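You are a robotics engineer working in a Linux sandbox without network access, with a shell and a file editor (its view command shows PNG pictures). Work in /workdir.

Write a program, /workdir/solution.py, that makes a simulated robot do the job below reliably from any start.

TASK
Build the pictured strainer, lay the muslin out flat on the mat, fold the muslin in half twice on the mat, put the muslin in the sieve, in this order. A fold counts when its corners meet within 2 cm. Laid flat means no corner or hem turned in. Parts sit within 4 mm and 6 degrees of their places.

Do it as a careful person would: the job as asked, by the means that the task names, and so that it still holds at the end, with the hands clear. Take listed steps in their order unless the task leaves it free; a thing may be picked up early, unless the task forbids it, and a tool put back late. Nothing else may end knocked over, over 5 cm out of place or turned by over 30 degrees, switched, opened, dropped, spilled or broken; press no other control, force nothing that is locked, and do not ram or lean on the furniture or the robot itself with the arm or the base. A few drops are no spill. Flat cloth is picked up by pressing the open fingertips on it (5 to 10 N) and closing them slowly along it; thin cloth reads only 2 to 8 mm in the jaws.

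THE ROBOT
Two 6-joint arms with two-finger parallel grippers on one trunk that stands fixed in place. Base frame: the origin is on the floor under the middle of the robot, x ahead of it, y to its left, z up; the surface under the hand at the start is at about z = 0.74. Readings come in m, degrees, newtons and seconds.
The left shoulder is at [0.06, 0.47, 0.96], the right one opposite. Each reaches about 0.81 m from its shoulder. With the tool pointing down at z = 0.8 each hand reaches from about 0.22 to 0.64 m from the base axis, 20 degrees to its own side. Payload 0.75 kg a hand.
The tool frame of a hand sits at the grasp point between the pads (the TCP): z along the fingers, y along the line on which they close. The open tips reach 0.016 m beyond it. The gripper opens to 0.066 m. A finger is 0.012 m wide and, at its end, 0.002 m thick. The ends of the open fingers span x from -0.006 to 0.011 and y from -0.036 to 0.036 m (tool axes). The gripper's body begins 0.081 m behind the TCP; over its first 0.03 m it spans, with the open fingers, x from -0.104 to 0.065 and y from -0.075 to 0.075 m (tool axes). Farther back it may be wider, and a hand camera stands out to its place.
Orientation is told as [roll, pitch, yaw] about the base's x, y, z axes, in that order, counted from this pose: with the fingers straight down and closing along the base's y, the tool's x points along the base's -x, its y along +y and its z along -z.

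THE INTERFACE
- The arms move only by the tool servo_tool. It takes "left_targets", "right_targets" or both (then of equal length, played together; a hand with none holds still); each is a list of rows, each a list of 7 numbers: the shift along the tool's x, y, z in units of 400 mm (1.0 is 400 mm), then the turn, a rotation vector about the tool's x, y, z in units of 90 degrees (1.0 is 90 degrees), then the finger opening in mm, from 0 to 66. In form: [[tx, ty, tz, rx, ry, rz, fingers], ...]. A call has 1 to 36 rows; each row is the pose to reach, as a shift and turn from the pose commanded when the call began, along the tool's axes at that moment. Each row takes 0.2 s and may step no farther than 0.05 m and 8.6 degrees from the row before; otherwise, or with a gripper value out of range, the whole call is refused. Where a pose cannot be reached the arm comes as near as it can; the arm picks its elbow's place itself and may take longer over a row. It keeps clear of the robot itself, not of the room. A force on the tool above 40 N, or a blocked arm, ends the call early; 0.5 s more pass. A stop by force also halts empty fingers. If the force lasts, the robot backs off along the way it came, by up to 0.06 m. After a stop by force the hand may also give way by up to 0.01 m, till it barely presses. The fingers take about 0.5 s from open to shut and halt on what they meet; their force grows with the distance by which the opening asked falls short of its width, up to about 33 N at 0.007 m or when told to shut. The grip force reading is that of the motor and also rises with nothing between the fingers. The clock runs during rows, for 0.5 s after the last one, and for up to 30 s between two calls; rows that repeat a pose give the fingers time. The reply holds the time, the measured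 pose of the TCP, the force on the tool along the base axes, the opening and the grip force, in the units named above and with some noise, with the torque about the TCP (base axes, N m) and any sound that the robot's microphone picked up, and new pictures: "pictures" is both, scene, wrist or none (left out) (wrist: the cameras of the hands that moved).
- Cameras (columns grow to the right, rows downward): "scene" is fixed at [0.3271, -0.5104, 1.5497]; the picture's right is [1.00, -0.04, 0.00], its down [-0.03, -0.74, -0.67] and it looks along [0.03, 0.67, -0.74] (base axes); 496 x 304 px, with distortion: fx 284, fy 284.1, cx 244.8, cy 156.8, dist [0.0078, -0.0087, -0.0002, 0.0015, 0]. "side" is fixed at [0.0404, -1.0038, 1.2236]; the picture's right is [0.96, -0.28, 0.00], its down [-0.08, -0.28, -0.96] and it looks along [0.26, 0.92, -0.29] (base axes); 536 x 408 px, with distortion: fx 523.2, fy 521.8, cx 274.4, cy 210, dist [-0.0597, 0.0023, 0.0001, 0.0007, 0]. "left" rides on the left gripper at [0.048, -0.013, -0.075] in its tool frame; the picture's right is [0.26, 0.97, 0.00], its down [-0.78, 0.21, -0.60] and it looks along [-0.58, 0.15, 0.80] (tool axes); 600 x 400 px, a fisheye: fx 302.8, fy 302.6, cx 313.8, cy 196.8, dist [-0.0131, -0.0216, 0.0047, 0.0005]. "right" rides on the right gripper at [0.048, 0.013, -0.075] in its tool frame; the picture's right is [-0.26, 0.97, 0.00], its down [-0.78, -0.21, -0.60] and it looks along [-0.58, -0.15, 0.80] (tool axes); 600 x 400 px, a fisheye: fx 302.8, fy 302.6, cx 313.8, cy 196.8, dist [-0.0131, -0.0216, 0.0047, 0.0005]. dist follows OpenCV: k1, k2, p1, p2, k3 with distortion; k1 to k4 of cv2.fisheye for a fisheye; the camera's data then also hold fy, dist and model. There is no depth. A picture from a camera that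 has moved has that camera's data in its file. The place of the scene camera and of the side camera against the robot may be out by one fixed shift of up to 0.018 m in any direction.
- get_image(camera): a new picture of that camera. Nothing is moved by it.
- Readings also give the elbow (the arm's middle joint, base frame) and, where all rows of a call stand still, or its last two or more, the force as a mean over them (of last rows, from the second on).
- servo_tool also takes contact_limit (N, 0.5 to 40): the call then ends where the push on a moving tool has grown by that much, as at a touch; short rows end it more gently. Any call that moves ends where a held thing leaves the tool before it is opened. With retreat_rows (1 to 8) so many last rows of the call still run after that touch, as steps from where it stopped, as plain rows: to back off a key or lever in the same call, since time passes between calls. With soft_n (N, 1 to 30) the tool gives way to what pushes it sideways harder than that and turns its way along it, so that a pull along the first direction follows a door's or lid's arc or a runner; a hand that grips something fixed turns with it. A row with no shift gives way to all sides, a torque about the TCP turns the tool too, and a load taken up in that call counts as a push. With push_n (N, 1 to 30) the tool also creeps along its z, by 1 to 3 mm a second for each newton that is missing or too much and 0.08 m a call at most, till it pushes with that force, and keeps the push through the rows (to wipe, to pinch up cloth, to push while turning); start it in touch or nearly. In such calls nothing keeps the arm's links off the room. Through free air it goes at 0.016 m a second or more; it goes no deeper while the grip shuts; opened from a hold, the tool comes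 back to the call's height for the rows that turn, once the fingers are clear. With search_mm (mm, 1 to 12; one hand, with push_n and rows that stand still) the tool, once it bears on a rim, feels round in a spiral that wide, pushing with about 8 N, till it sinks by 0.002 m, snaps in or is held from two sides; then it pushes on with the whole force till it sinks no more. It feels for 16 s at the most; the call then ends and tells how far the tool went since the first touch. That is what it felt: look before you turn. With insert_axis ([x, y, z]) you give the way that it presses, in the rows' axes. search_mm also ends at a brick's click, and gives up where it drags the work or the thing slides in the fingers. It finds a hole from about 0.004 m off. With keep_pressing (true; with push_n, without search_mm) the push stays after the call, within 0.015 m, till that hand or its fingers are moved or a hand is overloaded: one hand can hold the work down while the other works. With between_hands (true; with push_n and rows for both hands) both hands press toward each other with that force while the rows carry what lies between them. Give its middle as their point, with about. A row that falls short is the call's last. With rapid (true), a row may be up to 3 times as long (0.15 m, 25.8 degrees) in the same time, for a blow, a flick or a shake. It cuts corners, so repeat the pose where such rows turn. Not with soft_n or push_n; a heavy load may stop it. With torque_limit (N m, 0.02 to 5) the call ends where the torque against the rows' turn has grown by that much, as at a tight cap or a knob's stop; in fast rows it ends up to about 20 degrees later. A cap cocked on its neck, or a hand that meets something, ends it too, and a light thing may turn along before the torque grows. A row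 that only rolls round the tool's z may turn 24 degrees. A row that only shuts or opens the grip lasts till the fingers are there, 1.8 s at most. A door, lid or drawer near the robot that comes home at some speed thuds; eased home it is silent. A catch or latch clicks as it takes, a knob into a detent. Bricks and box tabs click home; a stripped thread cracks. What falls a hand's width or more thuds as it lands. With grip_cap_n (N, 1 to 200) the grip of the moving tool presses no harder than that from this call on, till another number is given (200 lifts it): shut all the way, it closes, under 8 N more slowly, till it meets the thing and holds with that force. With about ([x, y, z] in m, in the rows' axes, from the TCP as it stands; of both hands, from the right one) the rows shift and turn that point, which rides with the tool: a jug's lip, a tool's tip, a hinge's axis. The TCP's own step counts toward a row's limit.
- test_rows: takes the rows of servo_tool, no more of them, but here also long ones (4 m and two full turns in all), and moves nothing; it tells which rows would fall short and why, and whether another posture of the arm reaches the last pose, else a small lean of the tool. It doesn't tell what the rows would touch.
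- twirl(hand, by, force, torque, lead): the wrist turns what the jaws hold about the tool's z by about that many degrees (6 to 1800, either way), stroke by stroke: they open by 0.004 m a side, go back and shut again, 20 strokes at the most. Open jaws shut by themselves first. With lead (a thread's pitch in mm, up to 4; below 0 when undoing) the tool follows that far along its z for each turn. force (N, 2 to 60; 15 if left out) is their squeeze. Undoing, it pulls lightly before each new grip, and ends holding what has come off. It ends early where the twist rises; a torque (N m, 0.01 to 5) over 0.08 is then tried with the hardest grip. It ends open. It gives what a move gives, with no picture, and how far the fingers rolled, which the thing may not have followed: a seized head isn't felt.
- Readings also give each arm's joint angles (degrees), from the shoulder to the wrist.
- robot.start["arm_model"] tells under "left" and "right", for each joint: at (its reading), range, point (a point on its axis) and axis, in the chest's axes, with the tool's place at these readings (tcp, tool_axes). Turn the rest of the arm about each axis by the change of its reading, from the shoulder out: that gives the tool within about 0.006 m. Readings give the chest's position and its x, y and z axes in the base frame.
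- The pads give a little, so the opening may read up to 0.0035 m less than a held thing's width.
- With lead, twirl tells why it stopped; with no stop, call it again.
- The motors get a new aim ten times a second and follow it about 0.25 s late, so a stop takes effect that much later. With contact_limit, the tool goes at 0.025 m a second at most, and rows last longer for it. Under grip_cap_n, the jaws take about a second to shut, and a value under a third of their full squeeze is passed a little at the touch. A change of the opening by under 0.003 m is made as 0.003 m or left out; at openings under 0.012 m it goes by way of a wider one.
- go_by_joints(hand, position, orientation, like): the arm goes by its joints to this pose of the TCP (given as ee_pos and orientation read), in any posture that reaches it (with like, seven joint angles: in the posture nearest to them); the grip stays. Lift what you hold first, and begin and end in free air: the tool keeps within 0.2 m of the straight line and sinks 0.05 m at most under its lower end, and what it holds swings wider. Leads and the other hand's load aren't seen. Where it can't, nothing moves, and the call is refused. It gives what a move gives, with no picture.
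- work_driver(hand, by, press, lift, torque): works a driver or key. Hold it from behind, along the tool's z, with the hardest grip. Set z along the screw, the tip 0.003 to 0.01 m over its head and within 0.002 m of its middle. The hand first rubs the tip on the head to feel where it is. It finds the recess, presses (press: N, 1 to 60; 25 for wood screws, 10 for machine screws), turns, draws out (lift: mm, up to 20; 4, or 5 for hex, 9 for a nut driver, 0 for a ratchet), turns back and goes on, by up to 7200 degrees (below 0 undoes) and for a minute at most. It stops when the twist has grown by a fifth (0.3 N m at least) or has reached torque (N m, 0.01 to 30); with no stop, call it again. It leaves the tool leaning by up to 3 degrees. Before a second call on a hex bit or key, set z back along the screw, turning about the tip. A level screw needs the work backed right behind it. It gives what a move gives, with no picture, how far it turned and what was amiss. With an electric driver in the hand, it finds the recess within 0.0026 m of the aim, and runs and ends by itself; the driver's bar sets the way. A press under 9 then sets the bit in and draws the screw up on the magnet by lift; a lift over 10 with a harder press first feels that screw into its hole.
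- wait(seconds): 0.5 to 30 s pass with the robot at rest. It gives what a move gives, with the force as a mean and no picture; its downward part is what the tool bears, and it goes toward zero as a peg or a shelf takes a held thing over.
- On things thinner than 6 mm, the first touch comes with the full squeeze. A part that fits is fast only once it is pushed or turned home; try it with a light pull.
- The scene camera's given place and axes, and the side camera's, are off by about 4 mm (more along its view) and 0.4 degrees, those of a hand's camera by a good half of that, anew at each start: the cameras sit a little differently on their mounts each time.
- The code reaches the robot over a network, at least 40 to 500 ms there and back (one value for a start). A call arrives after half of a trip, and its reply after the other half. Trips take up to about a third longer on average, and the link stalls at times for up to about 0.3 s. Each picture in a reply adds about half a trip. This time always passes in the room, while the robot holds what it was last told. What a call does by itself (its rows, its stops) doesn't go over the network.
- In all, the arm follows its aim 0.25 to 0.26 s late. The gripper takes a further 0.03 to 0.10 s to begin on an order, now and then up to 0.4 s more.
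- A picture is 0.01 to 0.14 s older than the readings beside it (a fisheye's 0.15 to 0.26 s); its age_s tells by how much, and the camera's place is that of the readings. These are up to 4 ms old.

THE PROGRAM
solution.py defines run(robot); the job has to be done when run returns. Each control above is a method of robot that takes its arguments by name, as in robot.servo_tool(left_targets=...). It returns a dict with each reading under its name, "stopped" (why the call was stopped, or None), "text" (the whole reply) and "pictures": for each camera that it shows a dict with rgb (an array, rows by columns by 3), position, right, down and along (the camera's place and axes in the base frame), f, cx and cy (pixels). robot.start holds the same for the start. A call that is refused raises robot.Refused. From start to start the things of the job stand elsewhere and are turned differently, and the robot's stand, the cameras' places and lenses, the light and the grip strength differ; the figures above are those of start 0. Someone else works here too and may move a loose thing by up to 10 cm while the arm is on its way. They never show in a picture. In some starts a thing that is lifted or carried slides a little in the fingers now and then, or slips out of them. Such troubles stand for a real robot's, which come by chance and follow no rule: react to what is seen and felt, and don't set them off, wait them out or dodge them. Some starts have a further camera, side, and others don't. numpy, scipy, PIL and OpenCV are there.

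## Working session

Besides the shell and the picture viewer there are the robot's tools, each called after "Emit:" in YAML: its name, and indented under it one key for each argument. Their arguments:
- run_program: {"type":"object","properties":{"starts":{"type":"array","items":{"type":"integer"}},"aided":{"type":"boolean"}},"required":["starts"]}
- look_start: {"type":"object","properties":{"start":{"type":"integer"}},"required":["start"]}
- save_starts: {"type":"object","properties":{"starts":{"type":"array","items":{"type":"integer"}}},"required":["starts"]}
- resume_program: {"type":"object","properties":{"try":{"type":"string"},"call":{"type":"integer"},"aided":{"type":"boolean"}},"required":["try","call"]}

Start 0 reads:
t: 0.0
left_ee_pos: [0.4035, 0.4179, 1.0723]
left_orientation: [0.2, 0.5, -0.1]
left_wrist_force: [0.7, 0.3, -0.6]
left_wrist_torque: [0.06, 0.04, 0.02]
left_opening: 0.0659
left_grasp_force: 0.0
left_joint angles: [8.7, -1.9, 0.0, 89.9, -0.1, 92.5, 8.5]
left_elbow: [0.109, 0.4629, 1.2619]
right_ee_pos: [0.29, 0.0007, 1.0586]
right_orientation: [-0.8, 0.4, 0.1]
right_wrist_force: [0.9, 1.2, -0.1]
right_wrist_torque: [0.01, 0.0, 0.06]
right_opening: 0.0659
right_grasp_force: 0.1
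right_joint angles: [64.0, 47.8, 0.0, 14.1, 0.0, 118.9, 63.8]
right_elbow: [0.175, -0.2341, 1.117]
chest position: [0.0, 0.0, 0.9601]
chest axes: [[1.0, 0.0, 0.0], [0.0, 1.0, 0.0], [0.0, 0.0, 1.0]]
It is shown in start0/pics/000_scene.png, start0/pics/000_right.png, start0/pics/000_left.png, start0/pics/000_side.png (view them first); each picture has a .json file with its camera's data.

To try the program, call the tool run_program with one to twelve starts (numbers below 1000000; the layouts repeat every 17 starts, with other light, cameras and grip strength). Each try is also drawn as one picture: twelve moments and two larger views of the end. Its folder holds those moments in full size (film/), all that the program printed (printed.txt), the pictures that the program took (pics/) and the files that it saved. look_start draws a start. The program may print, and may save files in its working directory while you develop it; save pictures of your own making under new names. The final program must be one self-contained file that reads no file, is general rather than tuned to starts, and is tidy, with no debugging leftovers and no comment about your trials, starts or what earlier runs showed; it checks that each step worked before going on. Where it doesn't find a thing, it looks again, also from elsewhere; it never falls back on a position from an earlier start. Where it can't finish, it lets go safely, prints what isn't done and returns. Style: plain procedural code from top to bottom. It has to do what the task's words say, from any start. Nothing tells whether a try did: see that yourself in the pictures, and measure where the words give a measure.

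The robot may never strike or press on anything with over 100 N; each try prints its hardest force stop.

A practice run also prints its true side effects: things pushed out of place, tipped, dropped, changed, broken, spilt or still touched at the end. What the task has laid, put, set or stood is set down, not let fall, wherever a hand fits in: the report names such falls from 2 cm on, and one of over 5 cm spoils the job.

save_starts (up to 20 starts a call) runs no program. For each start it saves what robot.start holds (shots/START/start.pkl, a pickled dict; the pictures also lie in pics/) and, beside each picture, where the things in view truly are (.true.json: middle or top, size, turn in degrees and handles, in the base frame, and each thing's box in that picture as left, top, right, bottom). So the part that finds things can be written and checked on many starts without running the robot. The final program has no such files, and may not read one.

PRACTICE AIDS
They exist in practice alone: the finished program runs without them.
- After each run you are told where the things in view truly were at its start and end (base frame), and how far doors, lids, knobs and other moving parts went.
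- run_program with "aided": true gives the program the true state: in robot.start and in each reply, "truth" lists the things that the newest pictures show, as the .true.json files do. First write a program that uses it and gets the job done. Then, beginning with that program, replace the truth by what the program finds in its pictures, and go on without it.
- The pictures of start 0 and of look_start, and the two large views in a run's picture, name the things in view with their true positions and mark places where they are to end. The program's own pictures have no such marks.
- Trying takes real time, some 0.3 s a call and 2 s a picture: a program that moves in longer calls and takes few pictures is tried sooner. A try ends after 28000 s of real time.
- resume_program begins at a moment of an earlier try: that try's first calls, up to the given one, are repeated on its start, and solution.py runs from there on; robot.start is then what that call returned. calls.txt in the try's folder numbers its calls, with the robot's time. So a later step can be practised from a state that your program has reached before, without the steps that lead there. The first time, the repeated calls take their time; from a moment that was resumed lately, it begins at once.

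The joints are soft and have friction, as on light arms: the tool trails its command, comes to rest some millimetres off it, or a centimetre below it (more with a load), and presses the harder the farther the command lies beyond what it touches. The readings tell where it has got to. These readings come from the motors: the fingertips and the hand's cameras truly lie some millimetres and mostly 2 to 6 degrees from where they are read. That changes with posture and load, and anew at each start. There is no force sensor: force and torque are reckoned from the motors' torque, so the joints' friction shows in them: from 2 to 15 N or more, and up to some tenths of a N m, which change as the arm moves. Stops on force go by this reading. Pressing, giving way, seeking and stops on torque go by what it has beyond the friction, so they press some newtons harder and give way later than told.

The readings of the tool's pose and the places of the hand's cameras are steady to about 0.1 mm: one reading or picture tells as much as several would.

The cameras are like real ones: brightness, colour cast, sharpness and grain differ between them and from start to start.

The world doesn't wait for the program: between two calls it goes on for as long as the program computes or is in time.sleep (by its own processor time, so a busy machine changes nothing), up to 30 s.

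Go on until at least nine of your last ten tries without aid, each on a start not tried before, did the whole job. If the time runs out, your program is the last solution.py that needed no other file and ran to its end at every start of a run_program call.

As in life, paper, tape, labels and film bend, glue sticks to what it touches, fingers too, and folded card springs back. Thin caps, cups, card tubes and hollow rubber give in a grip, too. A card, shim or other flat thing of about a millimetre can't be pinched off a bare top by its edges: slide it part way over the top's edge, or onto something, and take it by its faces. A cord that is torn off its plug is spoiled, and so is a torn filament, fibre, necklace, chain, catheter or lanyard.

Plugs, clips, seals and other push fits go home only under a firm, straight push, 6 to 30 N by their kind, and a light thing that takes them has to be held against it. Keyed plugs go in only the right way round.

```bash
cd /workdir; ls -laR . | head -60; nproc; free -g; python3 -c "import numpy, scipy, cv2, PIL; print(numpy.__version__, scipy.__version__, cv2.__version__, PIL.__version__)"; for f in start0/pics/*.json; do echo $f; cat $f; echo; done
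```

```text
.:
total 16
drwxr-xr-x  4 agent agent 4096 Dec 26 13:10 .
drwxr-xr-x 22 root  root  4096 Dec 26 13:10 ..
drwxr-xr-x  2 agent agent 4096 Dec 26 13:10 pics
drwxr-xr-x  3 agent agent 4096 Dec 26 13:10 start0

./pics:
total 8
drwxr-xr-x 2 agent agent 4096 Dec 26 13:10 .
drwxr-xr-x 4 agent agent 4096 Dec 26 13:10 ..

./start0:
total 12
drwxr-xr-x 3 agent agent 4096 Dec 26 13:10 .
drwxr-xr-x 4 agent agent 4096 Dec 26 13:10 ..
drwxr-xr-x 2 agent agent 4096 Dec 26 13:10 pics

./start0/pics:
total 1332
drwxr-xr-x 2 agent agent   4096 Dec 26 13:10 .
drwxr-xr-x 3 agent agent   4096 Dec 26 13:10 ..
-rw-r--r-- 1 agent agent    274 Jan  1  1970 000_left.json
-rw-r--r-- 1 agent agent 367709 Jan  1  1970 000_left.png
-rw-r--r-- 1 agent agent    277 Jan  1  1970 000_right.json
-rw-r--r-- 1 agent agent 380713 Jan  1  1970 000_right.png
-rw-r--r-- 1 agent agent    277 Jan  1  1970 000_scene.json
-rw-r--r-- 1 agent agent 244112 Jan  1  1970 000_scene.png
-rw-r--r-- 1 agent agent    277 Jan  1  1970 000_side.json
-rw-r--r-- 1 agent agent 342648 Jan  1  1970 000_side.png
2
               total        used        free      shared  buff/cache   available
Mem:               3           0           3           0           0           3
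Swap:              0           0           0
2.3.5 1.16.1 4.12.0 12.3.0
start0/pics/000_left.json
{"position": [0.3572, 0.405, 1.1475], "right": [-0.2546, 0.9671, 0.0054], "down": [0.7807, 0.2021, 0.5913], "along": [0.5707, 0.1548, -0.8064], "f": 302.8, "cx": 313.8, "cy": 196.8, "fy": 302.6, "dist": [-0.0131, -0.0216, 0.0047, 0.0005], "model": "fisheye", "age_s": 0.178}
start0/pics/000_right.json
{"position": [0.2432, 0.0154, 1.1336], "right": [0.2542, 0.9671, -0.0136], "down": [0.7795, -0.1966, 0.5948], "along": [0.5725, -0.1618, -0.8038], "f": 302.8, "cx": 313.8, "cy": 196.8, "fy": 302.6, "dist": [-0.0131, -0.0216, 0.0047, 0.0005], "model": "fisheye", "age_s": 0.168}
start0/pics/000_scene.json
{"position": [0.3271, -0.5104, 1.5497], "right": [0.9993, -0.0372, 0.0], "down": [-0.0276, -0.7413, -0.6706], "along": [0.025, 0.6702, -0.7418], "f": 284.0, "cx": 244.8, "cy": 156.8, "fy": 284.1, "dist": [0.0078, -0.0087, -0.0002, 0.0015, 0], "model": "radial", "age_s": 0.039}
start0/pics/000_side.json
{"position": [0.0404, -1.0038, 1.2236], "right": [0.9609, -0.2768, 0.0], "down": [-0.0807, -0.2801, -0.9566], "along": [0.2648, 0.9192, -0.2915], "f": 523.2, "cx": 274.4, "cy": 210.0, "fy": 521.8, "dist": [-0.0597, 0.0023, 0.0001, 0.0007, 0], "model": "radial", "age_s": 0.044}
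```

View /workdir/start0/pics/000_scene.png

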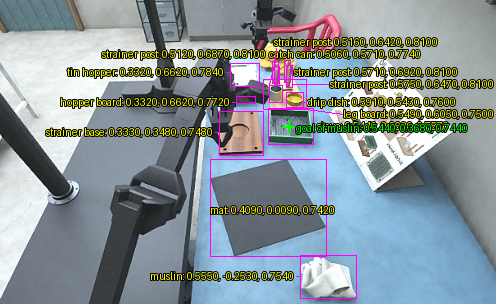

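View /workdir/start0/pics/000_right.png

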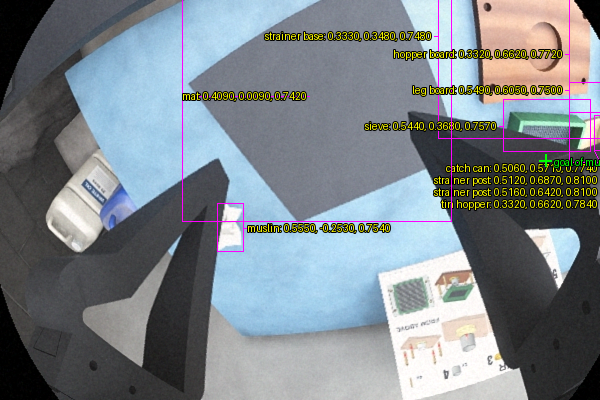

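View /workdir/start0/pics/000_left.png

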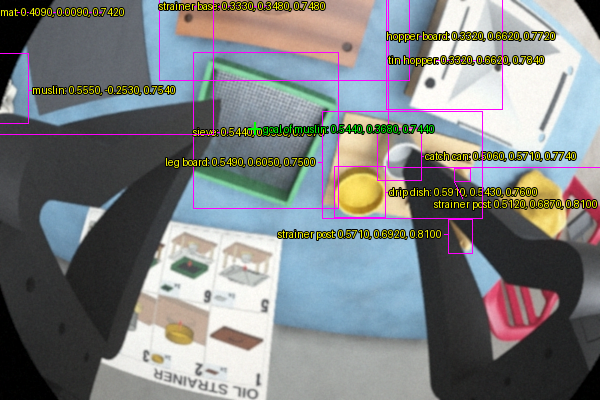

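View /workdir/start0/pics/000_side.png

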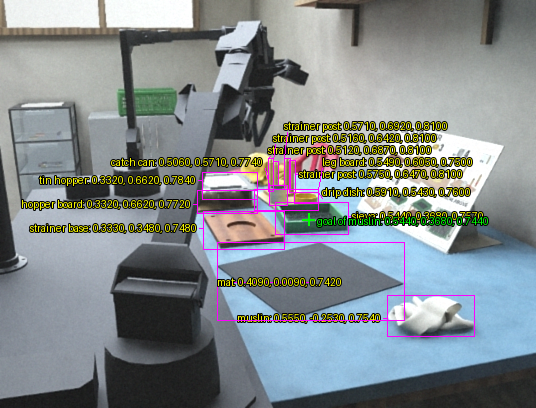

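Emit:
save_starts:
  starts: [0,1,2,3,4,5,6,7,8,9,10,11,12,13,14,15,16]

```text
shots/0: start.pkl, pics/000_scene.true.json, pics/000_right.true.json, pics/000_left.true.json, pics/000_side.true.json
shots/1: start.pkl, pics/000_scene.true.json, pics/000_right.true.json, pics/000_left.true.json, pics/000_side.true.json
shots/2: start.pkl, pics/000_scene.true.json, pics/000_right.true.json, pics/000_left.true.json, pics/000_side.true.json
shots/3: start.pkl, pics/000_scene.true.json, pics/000_right.true.json, pics/000_left.true.json, pics/000_side.true.json
shots/4: start.pkl, pics/000_scene.true.json, pics/000_right.true.json, pics/000_left.true.json, pics/000_side.true.json
shots/5: start.pkl, pics/000_scene.true.json, pics/000_right.true.json, pics/000_left.true.json, pics/000_side.true.json
shots/6: start.pkl, pics/000_scene.true.json, pics/000_right.true.json, pics/000_left.true.json, pics/000_side.true.json
shots/7: start.pkl, pics/000_scene.true.json, pics/000_right.true.json, pics/000_left.true.json, pics/000_side.true.json
shots/8: start.pkl, pics/000_scene.true.json, pics/000_right.true.json, pics/000_left.true.json, pics/000_side.true.json
shots/9: start.pkl, pics/000_scene.true.json, pics/000_right.true.json, pics/000_left.true.json, pics/000_side.true.json
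shots/10: start.pkl, pics/000_scene.true.json, pics/000_right.true.json, pics/000_left.true.json, pics/000_side.true.json
shots/11: start.pkl, pics/000_scene.true.json, pics/000_right.true.json, pics/000_left.true.json, pics/000_side.true.json
shots/12: start.pkl, pics/000_scene.true.json, pics/000_right.true.json, pics/000_left.true.json, pics/000_side.true.json
shots/13: start.pkl, pics/000_scene.true.json, pics/000_right.true.json, pics/000_left.true.json, pics/000_side.true.json
shots/14: start.pkl, pics/000_scene.true.json, pics/000_right.true.json, pics/000_left.true.json, pics/000_side.true.json
shots/15: start.pkl, pics/000_scene.true.json, pics/000_right.true.json, pics/000_left.true.json, pics/000_side.true.json
shots/16: start.pkl, pics/000_scene.true.json, pics/000_right.true.json, pics/000_left.true.json, pics/000_side.true.json
```

```bash
cd /workdir; ls shots/0/pics shots/1/pics; cat shots/0/pics/000_scene.true.json; echo; python3 -c "
import pickle
s=pickle.load(open('shots/0/start.pkl','rb'))
for k,v in s.items():
    if k=='pictures':
        for c,p in v.items(): print(c,{a:(b if a!='rgb' else b.shape) for a,b in p.items()})
    else: print(k,':',v)
"
```

```text
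shots/0/pics:
000_left.json
000_left.png
000_left.true.json
000_right.json
000_right.png
000_right.true.json
000_scene.json
000_scene.png
000_scene.true.json
000_side.json
000_side.png
000_side.true.json

shots/1/pics:
000_left.json
000_left.png
000_left.true.json
000_right.json
000_right.png
000_right.true.json
000_scene.json
000_scene.png
000_scene.true.json
000_side.json
000_side.png
000_side.true.json
{"time_s": 0.0, "things": [{"name": "strainer base", "centre": [0.333, 0.348, 0.748], "size": [0.244, 0.17, 0.016], "yaw": -89.0, "tilt": 0, "foot_top_z": [0.74, 0.756], "box": [219, 111, 263, 155]}, {"name": "drip dish", "centre": [0.591, 0.543, 0.76], "size": [0.078, 0.078, 0.024], "yaw": -85.0, "tilt": 0, "foot_top_z": [0.748, 0.772], "box": [286, 92, 303, 107]}, {"name": "catch can", "centre": [0.506, 0.571, 0.774], "size": [0.056, 0.056, 0.052], "yaw": -85.0, "tilt": 0, "foot_top_z": [0.748, 0.8], "box": [269, 85, 282, 102]}, {"name": "strainer post", "centre": [0.512, 0.687, 0.81], "size": [0.018, 0.018, 0.122], "yaw": -85.0, "tilt": 0, "foot_top_z": [0.749, 0.871], "box": [272, 61, 278, 83]}, {"name": "strainer post", "centre": [0.516, 0.642, 0.81], "size": [0.018, 0.018, 0.122], "yaw": -85.0, "tilt": 0, "foot_top_z": [0.749, 0.871], "box": [274, 66, 279, 85]}, {"name": "strainer post", "centre": [0.571, 0.692, 0.81], "size": [0.018, 0.018, 0.122], "yaw": -85.0, "tilt": 0, "foot_top_z": [0.749, 0.871], "box": [284, 60, 290, 82]}, {"name": "strainer post", "centre": [0.575, 0.647, 0.81], "size": [0.018, 0.018, 0.122], "yaw": -85.0, "tilt": 0, "foot_top_z": [0.749, 0.871], "box": [286, 65, 292, 87]}, {"name": "tin hopper", "centre": [0.332, 0.662, 0.784], "size": [0.24, 0.192, 0.064], "yaw": -89.0, "tilt": 0, "foot_top_z": [0.752, 0.816], "box": [230, 63, 259, 86]},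 {"name": "sieve", "centre": [0.544, 0.368, 0.757], "size": [0.176, 0.176, 0.034], "yaw": -97.0, "tilt": 0, "foot_top_z": [0.74, 0.774], "box": [268, 108, 313, 144]}, {"name": "muslin", "centre": [0.555, -0.253, 0.754], "corners": [[0.624, -0.298, 0.751], [0.629, -0.221, 0.741], [0.499, -0.207, 0.741], [0.484, -0.272, 0.753]], "top_z": 0.789, "own_corners": [[0.544, -0.183, 0.741], [0.49, -0.228, 0.741], [0.584, -0.291, 0.767], [0.629, -0.221, 0.741]], "lies_open": 0.22, "box": [300, 255, 356, 298]}, {"name": "mat", "top": [0.409, 0.009, 0.744], "size": [0.3, 0.3], "yaw": -74.0}, {"name": "sieve", "top": [0.544, 0.368, 0.744], "size": [0.158, 0.158], "yaw": -97.0}, {"name": "mat", "centre": [0.409, 0.009, 0.742], "size": [0.3, 0.3, 0.004], "yaw": -74.0, "tilt": 0, "foot_top_z": [0.74, 0.744], "box": [210, 159, 326, 256]}, {"name": "hopper board", "centre": [0.332, 0.662, 0.772], "size": [0.22, 0.19, 0.064], "yaw": -89.0, "tilt": 0, "foot_top_z": [0.74, 0.804], "box": [236, 96, 255, 103]}, {"name": "leg board", "centre": [0.549, 0.605, 0.75], "size": [0.23, 0.16, 0.02], "yaw": -85.0, "tilt": 0, "foot_top_z": [0.74, 0.76], "box": [263, 79, 306, 109]}]}
stopped : None
text : t: 0.0
left_ee_pos: [0.4035, 0.4179, 1.0723]
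left_orientation: [0.2, 0.5, -0.1]
left_wrist_force: [0.7, 0.3, -0.6]
left_wrist_torque: [0.06, 0.04, 0.02]
left_opening: 0.0659
left_grasp_force: 0.0
left_joint angles: [8.7, -1.9, 0.0, 89.9, -0.1, 92.5, 8.5]
left_elbow: [0.109, 0.4629, 1.2619]
right_ee_pos: [0.29, 0.0007, 1.0586]
right_orientation: [-0.8, 0.4, 0.1]
right_wrist_force: [0.9, 1.2, -0.1]
right_wrist_torque: [0.01, 0.0, 0.06]
right_opening: 0.0659
right_grasp_force: 0.1
right_joint angles: [64.0, 47.8, 0.0, 14.1, 0.0, 118.9, 63.8]
right_elbow: [0.175, -0.2341, 1.117]
chest position: [0.0, 0.0, 0.9601]
chest axes: [[1.0, 0.0, 0.0], [0.0, 1.0, 0.0], [0.0, 0.0, 1.0]]
t : 0.0
left_ee_pos : [0.4035, 0.4179, 1.0723]
left_orientation : [0.2, 0.5, -0.1]
left_wrist_force : [0.7, 0.3, -0.6]
left_wrist_torque : [0.06, 0.04, 0.02]
left_opening : 0.0659
left_grasp_force : 0.0
left_joint angles : [8.7, -1.9, 0.0, 89.9, -0.1, 92.5, 8.5]
left_elbow : [0.109, 0.4629, 1.2619]
right_ee_pos : [0.29, 0.0007, 1.0586]
right_orientation : [-0.8, 0.4, 0.1]
right_wrist_force : [0.9, 1.2, -0.1]
right_wrist_torque : [0.01, 0.0, 0.06]
right_opening : 0.0659
right_grasp_force : 0.1
right_joint angles : [64.0, 47.8, 0.0, 14.1, 0.0, 118.9, 63.8]
right_elbow : [0.175, -0.2341, 1.117]
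chest position : [0.0, 0.0, 0.9601]
chest axes : [[1.0, 0.0, 0.0], [0.0, 1.0, 0.0], [0.0, 0.0, 1.0]]
scene {'position': array([ 0.3271, -0.5104,  1.5497]), 'right': array([ 0.9993, -0.0372,  0.    ]), 'down': array([-0.0276, -0.7413, -0.6706]), 'along': array([ 0.025 ,  0.6702, -0.7418]), 'f': 284.0, 'cx': 244.8, 'cy': 156.8, 'fy': 284.1, 'dist': array([ 0.0078, -0.0087, -0.0002,  0.0015,  0.    ]), 'model': 'radial', 'age_s': 0.039, 'rgb': (304, 496, 3)}
right {'position': array([0.2432, 0.0154, 1.1336]), 'right': array([ 0.2542,  0.9671, -0.0136]), 'down': array([ 0.7795, -0.1966,  0.5948]), 'along': array([ 0.5725, -0.1618, -0.8038]), 'f': 302.8, 'cx': 313.8, 'cy': 196.8, 'fy': 302.6, 'dist': array([-0.0131, -0.0216,  0.0047,  0.0005]), 'model': 'fisheye', 'age_s': 0.168, 'rgb': (400, 600, 3)}
left {'position': array([0.3572, 0.405 , 1.1475]), 'right': array([-0.2546,  0.9671,  0.0054]), 'down': array([0.7807, 0.2021, 0.5913]), 'along': array([ 0.5707,  0.1548, -0.8064]), 'f': 302.8, 'cx': 313.8, 'cy': 196.8, 'fy': 302.6, 'dist': array([-0.0131, -0.0216,  0.0047,  0.0005]), 'model': 'fisheye', 'age_s': 0.178, 'rgb': (400, 600, 3)}
side {'position': array([ 0.0404, -1.0038,  1.2236]), 'right': array([ 0.9609, -0.2768,  0.    ]), 'down': array([-0.0807, -0.2801, -0.9566]), 'along': array([ 0.2648,  0.9192, -0.2915]), 'f': 523.2, 'cx': 274.4, 'cy': 210.0, 'fy': 521.8, 'dist': array([-0.0597,  0.0023,  0.0001,  0.0007,  0.    ]), 'model': 'radial', 'age_s': 0.044, 'rgb': (408, 536, 3)}
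arm_model : {'left': {'at': [8.65, -1.88, 0.0, 89.93, -0.08, 92.51, 8.51], 'range': [[-175.0, 175.0], [-104.0, 70.0], [0.0, 0.0], [2.0, 178.0], [-175.0, 175.0], [-105.0, 126.0], [-175.0, 175.0]], 'point': [[0.06, 0.47, -0.048], [0.06, 0.47, 0.0], [0.06, 0.47, 0.0], [0.1091, 0.4625, 0.3018], [0.3067, 0.4325, 0.3086], [0.4055, 0.4174, 0.312], [0.4045, 0.4177, 0.2073]], 'axis': [[0.0, 0.0, -1.0], [0.1504, 0.9886, 0.0], [0.0, 0.0, 0.0], [0.1504, 0.9886, 0.0], [-0.9881, 0.1503, -0.034], [0.1504, 0.9886, 0.0014], [0.0095, -0.0028, 1.0]], 'slides': [False, False, False, False, False, False, False], 'tcp': [0.4037, 0.418, 0.1123], 'tool_axes': [[-1.0, 0.0016, 0.0087], [0.0016, 1.0, 0.0028], [-0.0087, 0.0028, -1.0]]}, 'right': {'at': [63.95, 47.85, 0.0, 14.09, 0.04, 118.95, 63.81], 'range': [[-175.0, 175.0], [-104.0, 70.0], [0.0, 0.0], [2.0, 178.0], [-175.0, 175.0], [-105.0, 126.0], [-175.0, 175.0]], 'point': [[0.06, -0.47, -0.0481], [0.06, -0.47, 0.0], [0.06, -0.47, 0.0], [0.1752, -0.2343, 0.1572], [0.2527, -0.0757, 0.2513], [0.2915, 0.0036, 0.2983], [0.2907, 0.0021, 0.1936]], 'axis': [[0.0, 0.0, 1.0], [-0.8984, 0.4391, 0.0], [0.0, 0.0, 0.0], [-0.8984, 0.4391, 0.0], [0.3875, 0.7928, 0.4704], [-0.8986, 0.4388, 0.0007], [-0.0074, -0.0137, -0.9999]], 'slides': [False, False, False, False, False, False, False], 'tcp': [0.2901, 0.0008, 0.0986], 'tool_axes': [[-1.0, -0.0019, 0.0067], [-0.002, 0.9999, -0.0136], [-0.0066, -0.0137, -0.9999]]}}
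```

```bash
cd /workdir; mkdir -p v; cat > mont.py <<'E'
import sys
from PIL import Image
def mont(files,out,cols=3,scale=1.0):
    ims=[Image.open(f).convert('RGB') for f in files]
    w=int(max(i.width for i in ims)*scale);h=int(max(i.height for i in ims)*scale)
    rows=(len(ims)+cols-1)//cols
    M=Image.new('RGB',(w*cols,h*rows))
    for k,i in enumerate(ims):
        M.paste(i.resize((int(i.width*scale),int(i.height*scale)),Image.LANCZOS),((k%cols)*w,(k//cols)*h))
    M.save(out)
if __name__=='__main__':
    mont(sys.argv[4:],sys.argv[1],int(sys.argv[2]),float(sys.argv[3]))
E
python3 mont.py v/a.png 3 1.0 shots/{0,1,2,3,4,5,6,7,8}/pics/000_scene.png; python3 mont.py v/b.png 3 1.0 shots/{9,10,11,12,13,14,15,16}/pics/000_scene.png
python3 - <<'E'
import json,glob,os
for s in range(17):
    th={}
    for f in glob.glob(f'shots/{s}/pics/*.true.json'):
        for t in json.load(open(f))['things']:
            if 'centre' in t: th[(t['name'],tuple(t['centre']))]=t
    print('---',s,sorted(os.path.basename(f) for f in glob.glob(f'shots/{s}/pics/*.png')))
    print('; '.join(f"{k[0].replace('strainer ','')} {t['centre'][:2]} {t.get('yaw','')}" for k,t in sorted(th.items()) if 'post' not in k[0]))
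    print('   sizes', {k[0].replace('strainer ',''):t.get('size') for k,t in sorted(th.items())} if s<4 else '')
E
```

```text
--- 0 ['000_left.png', '000_right.png', '000_scene.png', '000_side.png']
catch can [0.506, 0.571] -85.0; drip dish [0.591, 0.543] -85.0; hopper board [0.332, 0.662] -89.0; leg board [0.549, 0.605] -85.0; mat [0.409, 0.009] -74.0; muslin [0.555, -0.253] ; sieve [0.544, 0.368] -97.0; base [0.333, 0.348] -89.0; tin hopper [0.332, 0.662] -89.0
   sizes {'catch can': [0.056, 0.056, 0.052], 'drip dish': [0.078, 0.078, 0.024], 'hopper board': [0.22, 0.19, 0.064], 'leg board': [0.23, 0.16, 0.02], 'mat': [0.3, 0.3, 0.004], 'muslin': None, 'sieve': [0.176, 0.176, 0.034], 'base': [0.244, 0.17, 0.016], 'post': [0.018, 0.018, 0.122], 'tin hopper': [0.24, 0.192, 0.064]}
--- 1 ['000_left.png', '000_right.png', '000_scene.png', '000_side.png']
catch can [0.502, 0.585] -91.0; drip dish [0.583, 0.548] -91.0; hopper board [0.335, 0.661] -85.0; leg board [0.549, 0.614] -91.0; mat [0.404, 0.049] -87.0; muslin [0.555, -0.253] ; sieve [0.57, 0.355] -97.0; base [0.338, 0.353] -87.0; tin hopper [0.335, 0.661] -85.0
   sizes {'catch can': [0.056, 0.056, 0.052], 'drip dish': [0.078, 0.078, 0.024], 'hopper board': [0.22, 0.19, 0.064], 'leg board': [0.23, 0.16, 0.02], 'mat': [0.3, 0.3, 0.004], 'muslin': None, 'sieve': [0.176, 0.176, 0.034], 'base': [0.244, 0.17, 0.016], 'post': [0.018, 0.018, 0.122], 'tin hopper': [0.24, 0.192, 0.064]}
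--- 2 ['000_left.png', '000_right.png', '000_scene.png', '000_side.png']
catch can [0.511, 0.578] -85.0; drip dish [0.596, 0.55] -85.0; hopper board [0.342, 0.697] -93.0; mat [0.41, 0.046] -109.0; muslin [0.555, -0.253] ; sieve [0.535, 0.376] -98.0; base [0.298, 0.404] -93.0; tin hopper [0.342, 0.697] -93.0; yellow t-shirt [0.542, 0.881] 
   sizes {'catch can': [0.056, 0.056, 0.052], 'drip dish': [0.078, 0.078, 0.024], 'hopper board': [0.22, 0.19, 0.064], 'mat': [0.3, 0.3, 0.004], 'muslin': None, 'sieve': [0.176, 0.176, 0.034], 'base': [0.244, 0.17, 0.016], 'post': [0.018, 0.018, 0.122], 'tin hopper': [0.24, 0.192, 0.064], 'yellow t-shirt': None}
--- 3 ['000_left.png', '000_right.png', '000_scene.png', '000_side.png']
catch can [0.494, 0.58] -90.0; drip dish [0.576, 0.545] -90.0; hopper board [0.322, 0.697] -91.0; leg board [0.54, 0.61] -90.0; mat [0.428, 0.028] -97.0; muslin [0.555, -0.253] ; sieve [0.553, 0.385] -94.0; base [0.322, 0.379] -101.0; tin hopper [0.322, 0.697] -91.0
   sizes {'catch can': [0.056, 0.056, 0.052], 'drip dish': [0.078, 0.078, 0.024], 'hopper board': [0.22, 0.19, 0.064], 'leg board': [0.23, 0.16, 0.02], 'mat': [0.3, 0.3, 0.004], 'muslin': None, 'sieve': [0.176, 0.176, 0.034], 'base': [0.244, 0.17, 0.016], 'post': [0.018, 0.018, 0.122], 'tin hopper': [0.24, 0.192, 0.064]}
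--- 4 ['000_left.png', '000_right.png', '000_scene.png', '000_side.png']
catch can [0.497, 0.589] -90.0; drip dish [0.579, 0.554] -90.0; hopper board [0.344, 0.689] -92.0; leg board [0.543, 0.619] -90.0; mat [0.417, 0.051] -101.0; muslin [0.555, -0.253] ; sieve [0.535, 0.37] -85.0; base [0.309, 0.37] -89.0; tin hopper [0.344, 0.689] -92.0
   sizes 
--- 5 ['000_left.png', '000_right.png', '000_scene.png', '000_side.png']
catch can [0.504, 0.583] -94.0; drip dish [0.584, 0.542] -94.0; hopper board [0.314, 0.655] -90.0; mat [0.396, 0.011] -77.0; muslin [0.555, -0.253] ; sieve [0.532, 0.363] -87.0; base [0.332, 0.385] -89.0; tin hopper [0.314, 0.655] -90.0; yellow t-shirt [0.542, 0.881] 
   sizes 
--- 6 ['000_left.png', '000_right.png', '000_scene.png', '000_side.png']
catch can [0.492, 0.589] -94.0; drip dish [0.571, 0.547] -94.0; hopper board [0.335, 0.638] -90.0; leg board [0.54, 0.615] -94.0; mat [0.397, 0.057] -89.0; muslin [0.555, -0.253] ; sieve [0.534, 0.366] -75.0; base [0.317, 0.357] -92.0; tin hopper [0.335, 0.638] -90.0
   sizes 
--- 7 ['000_left.png', '000_right.png', '000_scene.png', '000_side.png']
catch can [0.494, 0.58] -90.0; drip dish [0.576, 0.545] -90.0; hopper board [0.308, 0.692] -86.0; leg board [0.54, 0.61] -90.0; mat [0.42, 0.081] -88.0; muslin [0.555, -0.253] ; sieve [0.514, 0.369] -96.0; base [0.304, 0.397] -94.0; tin hopper [0.308, 0.692] -86.0
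   sizes 
--- 8 ['000_left.png', '000_right.png', '000_scene.png', '000_side.png']
catch can [0.511, 0.585] -85.0; drip dish [0.596, 0.557] -85.0; hopper board [0.318, 0.679] -96.0; mat [0.381, 0.051] -83.0; muslin [0.555, -0.253] ; sieve [0.545, 0.365] -104.0; base [0.311, 0.392] -99.0; tin hopper [0.318, 0.679] -96.0; yellow t-shirt [0.542, 0.881] 
   sizes 
--- 9 ['000_left.png', '000_right.png', '000_scene.png', '000_side.png']
catch can [0.492, 0.58] -89.0; drip dish [0.575, 0.546] -89.0; hopper board [0.324, 0.645] -79.0; mat [0.424, 0.059] -97.0; muslin [0.555, -0.253] ; sieve [0.54, 0.351] -93.0; base [0.334, 0.371] -91.0; tin hopper [0.324, 0.645] -79.0; yellow t-shirt [0.542, 0.881] 
   sizes 
--- 10 ['000_left.png', '000_right.png', '000_scene.png', '000_side.png']
catch can [0.494, 0.58] -90.0; drip dish [0.576, 0.545] -90.0; hopper board [0.343, 0.636] -88.0; leg board [0.54, 0.61] -90.0; mat [0.388, 0.019] -101.0; muslin [0.555, -0.253] ; sieve [0.588, 0.359] -87.0; base [0.316, 0.353] -96.0; tin hopper [0.343, 0.636] -88.0
   sizes 
--- 11 ['000_left.png', '000_right.png', '000_scene.png', '000_side.png']
catch can [0.512, 0.578] -85.0; drip dish [0.597, 0.551] -85.0; hopper board [0.341, 0.636] -94.0; mat [0.423, 0.035] -88.0; muslin [0.555, -0.253] ; sieve [0.539, 0.364] -79.0; base [0.317, 0.344] -87.0; tin hopper [0.341, 0.636] -94.0; yellow t-shirt [0.542, 0.881] 
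   sizes 
--- 12 ['000_left.png', '000_right.png', '000_scene.png', '000_side.png']
catch can [0.488, 0.588] -90.0; drip dish [0.57, 0.553] -90.0; hopper board [0.338, 0.663] -88.0; leg board [0.534, 0.618] -90.0; mat [0.439, 0.06] -70.0; muslin [0.555, -0.253] ; sieve [0.56, 0.37] -89.0; base [0.32, 0.392] -89.0; tin hopper [0.338, 0.663] -88.0
   sizes 
--- 13 ['000_left.png', '000_right.png', '000_scene.png', '000_side.png']
catch can [0.495, 0.579] -91.0; drip dish [0.577, 0.543] -91.0; hopper board [0.316, 0.659] -83.0; leg board [0.542, 0.608] -91.0; mat [0.403, 0.031] -98.0; muslin [0.555, -0.253] ; sieve [0.575, 0.348] -87.0; base [0.315, 0.342] -91.0; tin hopper [0.316, 0.659] -83.0; yellow t-shirt [0.542, 0.881] 
   sizes 
--- 14 ['000_left.png', '000_right.png', '000_scene.png', '000_side.png']
catch can [0.492, 0.571] -90.0; drip dish [0.574, 0.537] -90.0; hopper board [0.341, 0.628] -91.0; leg board [0.537, 0.601] -90.0; mat [0.408, 0.027] -69.0; muslin [0.555, -0.253] ; sieve [0.58, 0.375] -86.0; base [0.327, 0.362] -87.0; tin hopper [0.341, 0.628] -91.0; yellow t-shirt [0.542, 0.881] 
   sizes 
--- 15 ['000_left.png', '000_right.png', '000_scene.png', '000_side.png']
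catch can [0.492, 0.588] -94.0; drip dish [0.572, 0.547] -94.0; hopper board [0.327, 0.644] -88.0; mat [0.409, 0.026] -83.0; muslin [0.555, -0.253] ; sieve [0.576, 0.348] -93.0; base [0.298, 0.375] -90.0; tin hopper [0.327, 0.644] -88.0
   sizes 
--- 16 ['000_left.png', '000_right.png', '000_scene.png', '000_side.png']
catch can [0.504, 0.576] -94.0; drip dish [0.583, 0.535] -94.0; hopper board [0.331, 0.672] -85.0; mat [0.433, 0.051] -97.0; muslin [0.555, -0.253] ; sieve [0.546, 0.359] -88.0; base [0.327, 0.392] -84.0; tin hopper [0.331, 0.672] -85.0; yellow t-shirt [0.542, 0.881] 
   sizes 
```

View /workdir/v/a.png

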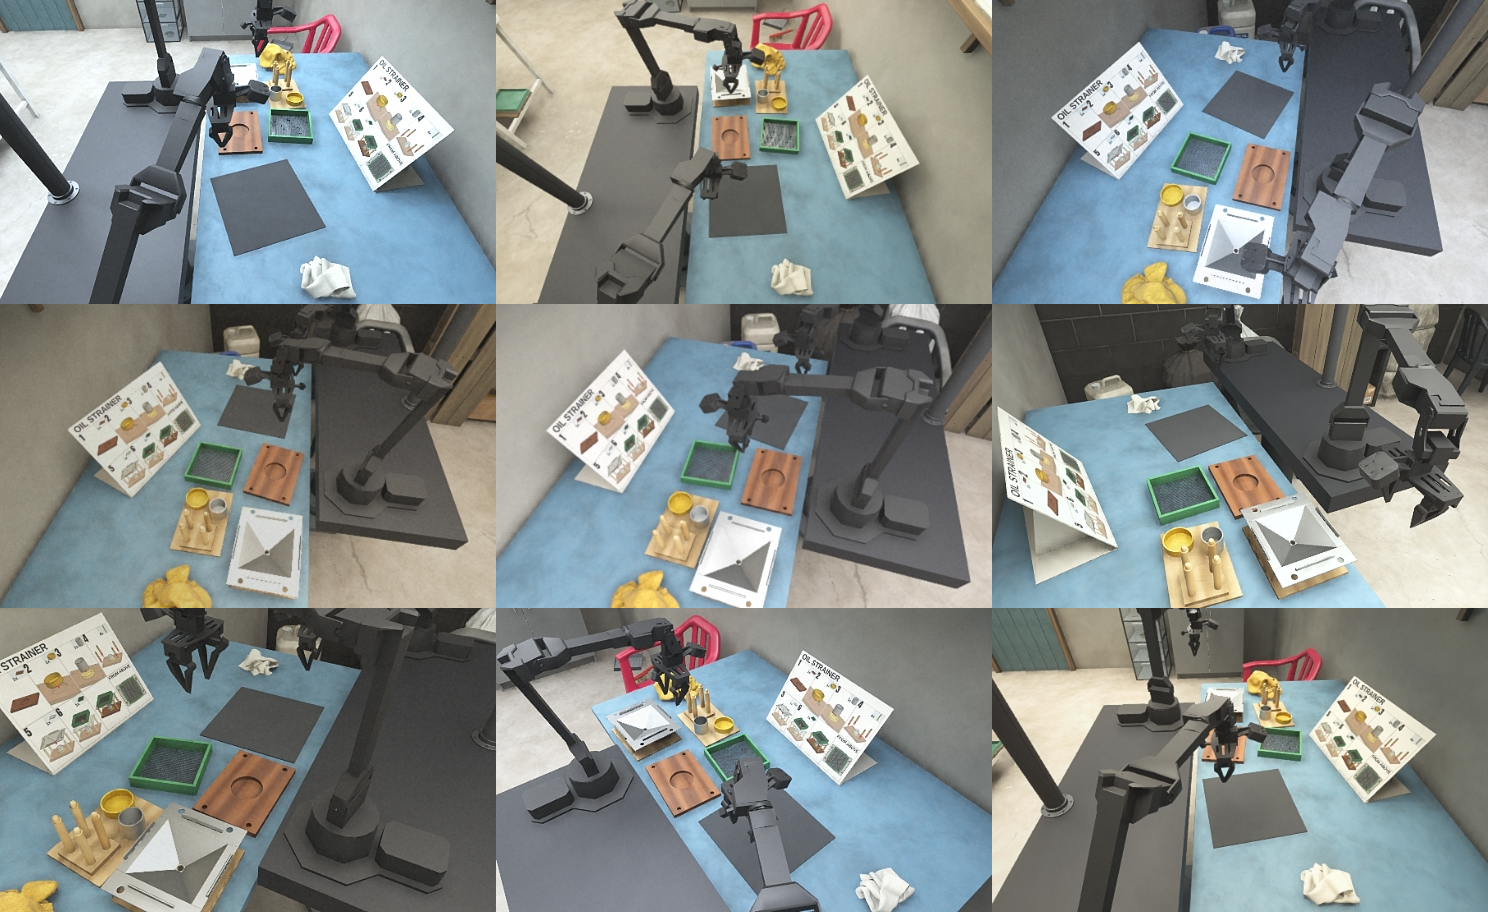

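View /workdir/v/b.png

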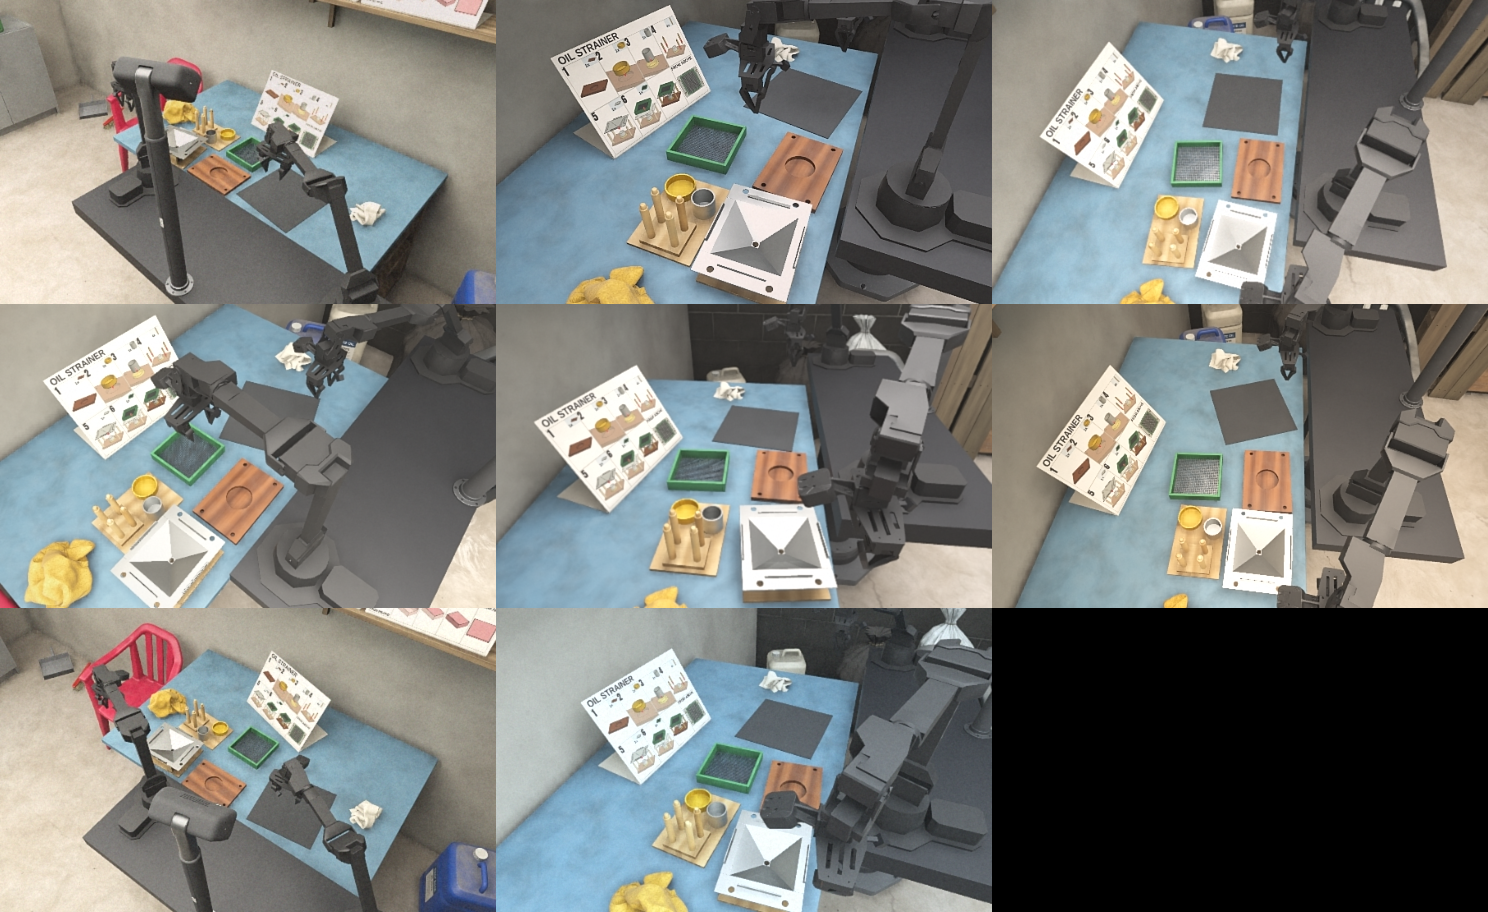

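```bash
cd /workdir; python3 mont.py v/a.png 3 0.85 shots/{0,1,2,3,4,5,6,7,8}/pics/000_left.png; python3 mont.py v/b.png 3 0.85 shots/{0,1,2,3,4,5}/pics/000_side.png; python3 - <<'E'
import pickle,json,glob
import numpy as np
for s in range(17):
    d=pickle.load(open(f'shots/{s}/start.pkl','rb'))
    print(s,d['left_ee_pos'],d['left_orientation'],d['right_ee_pos'],d['right_orientation'],d['chest position'], d['arm_model']['left']['point'][1], d['left']['rgb'].shape, d['left']['f'],d['scene']['rgb'].shape,d['scene']['position'])
for s in range(17):
    for f in glob.glob(f'shots/{s}/pics/*scene.true.json'):
        for t in json.load(open(f))['things']:
            if t['name']=='muslin': print(s,t['own_corners'],t['lies_open'],t['top_z'])
E
```

```text
Traceback (most recent call last):
  File "<stdin>", line 5, in <module>
KeyError: 'left'
```

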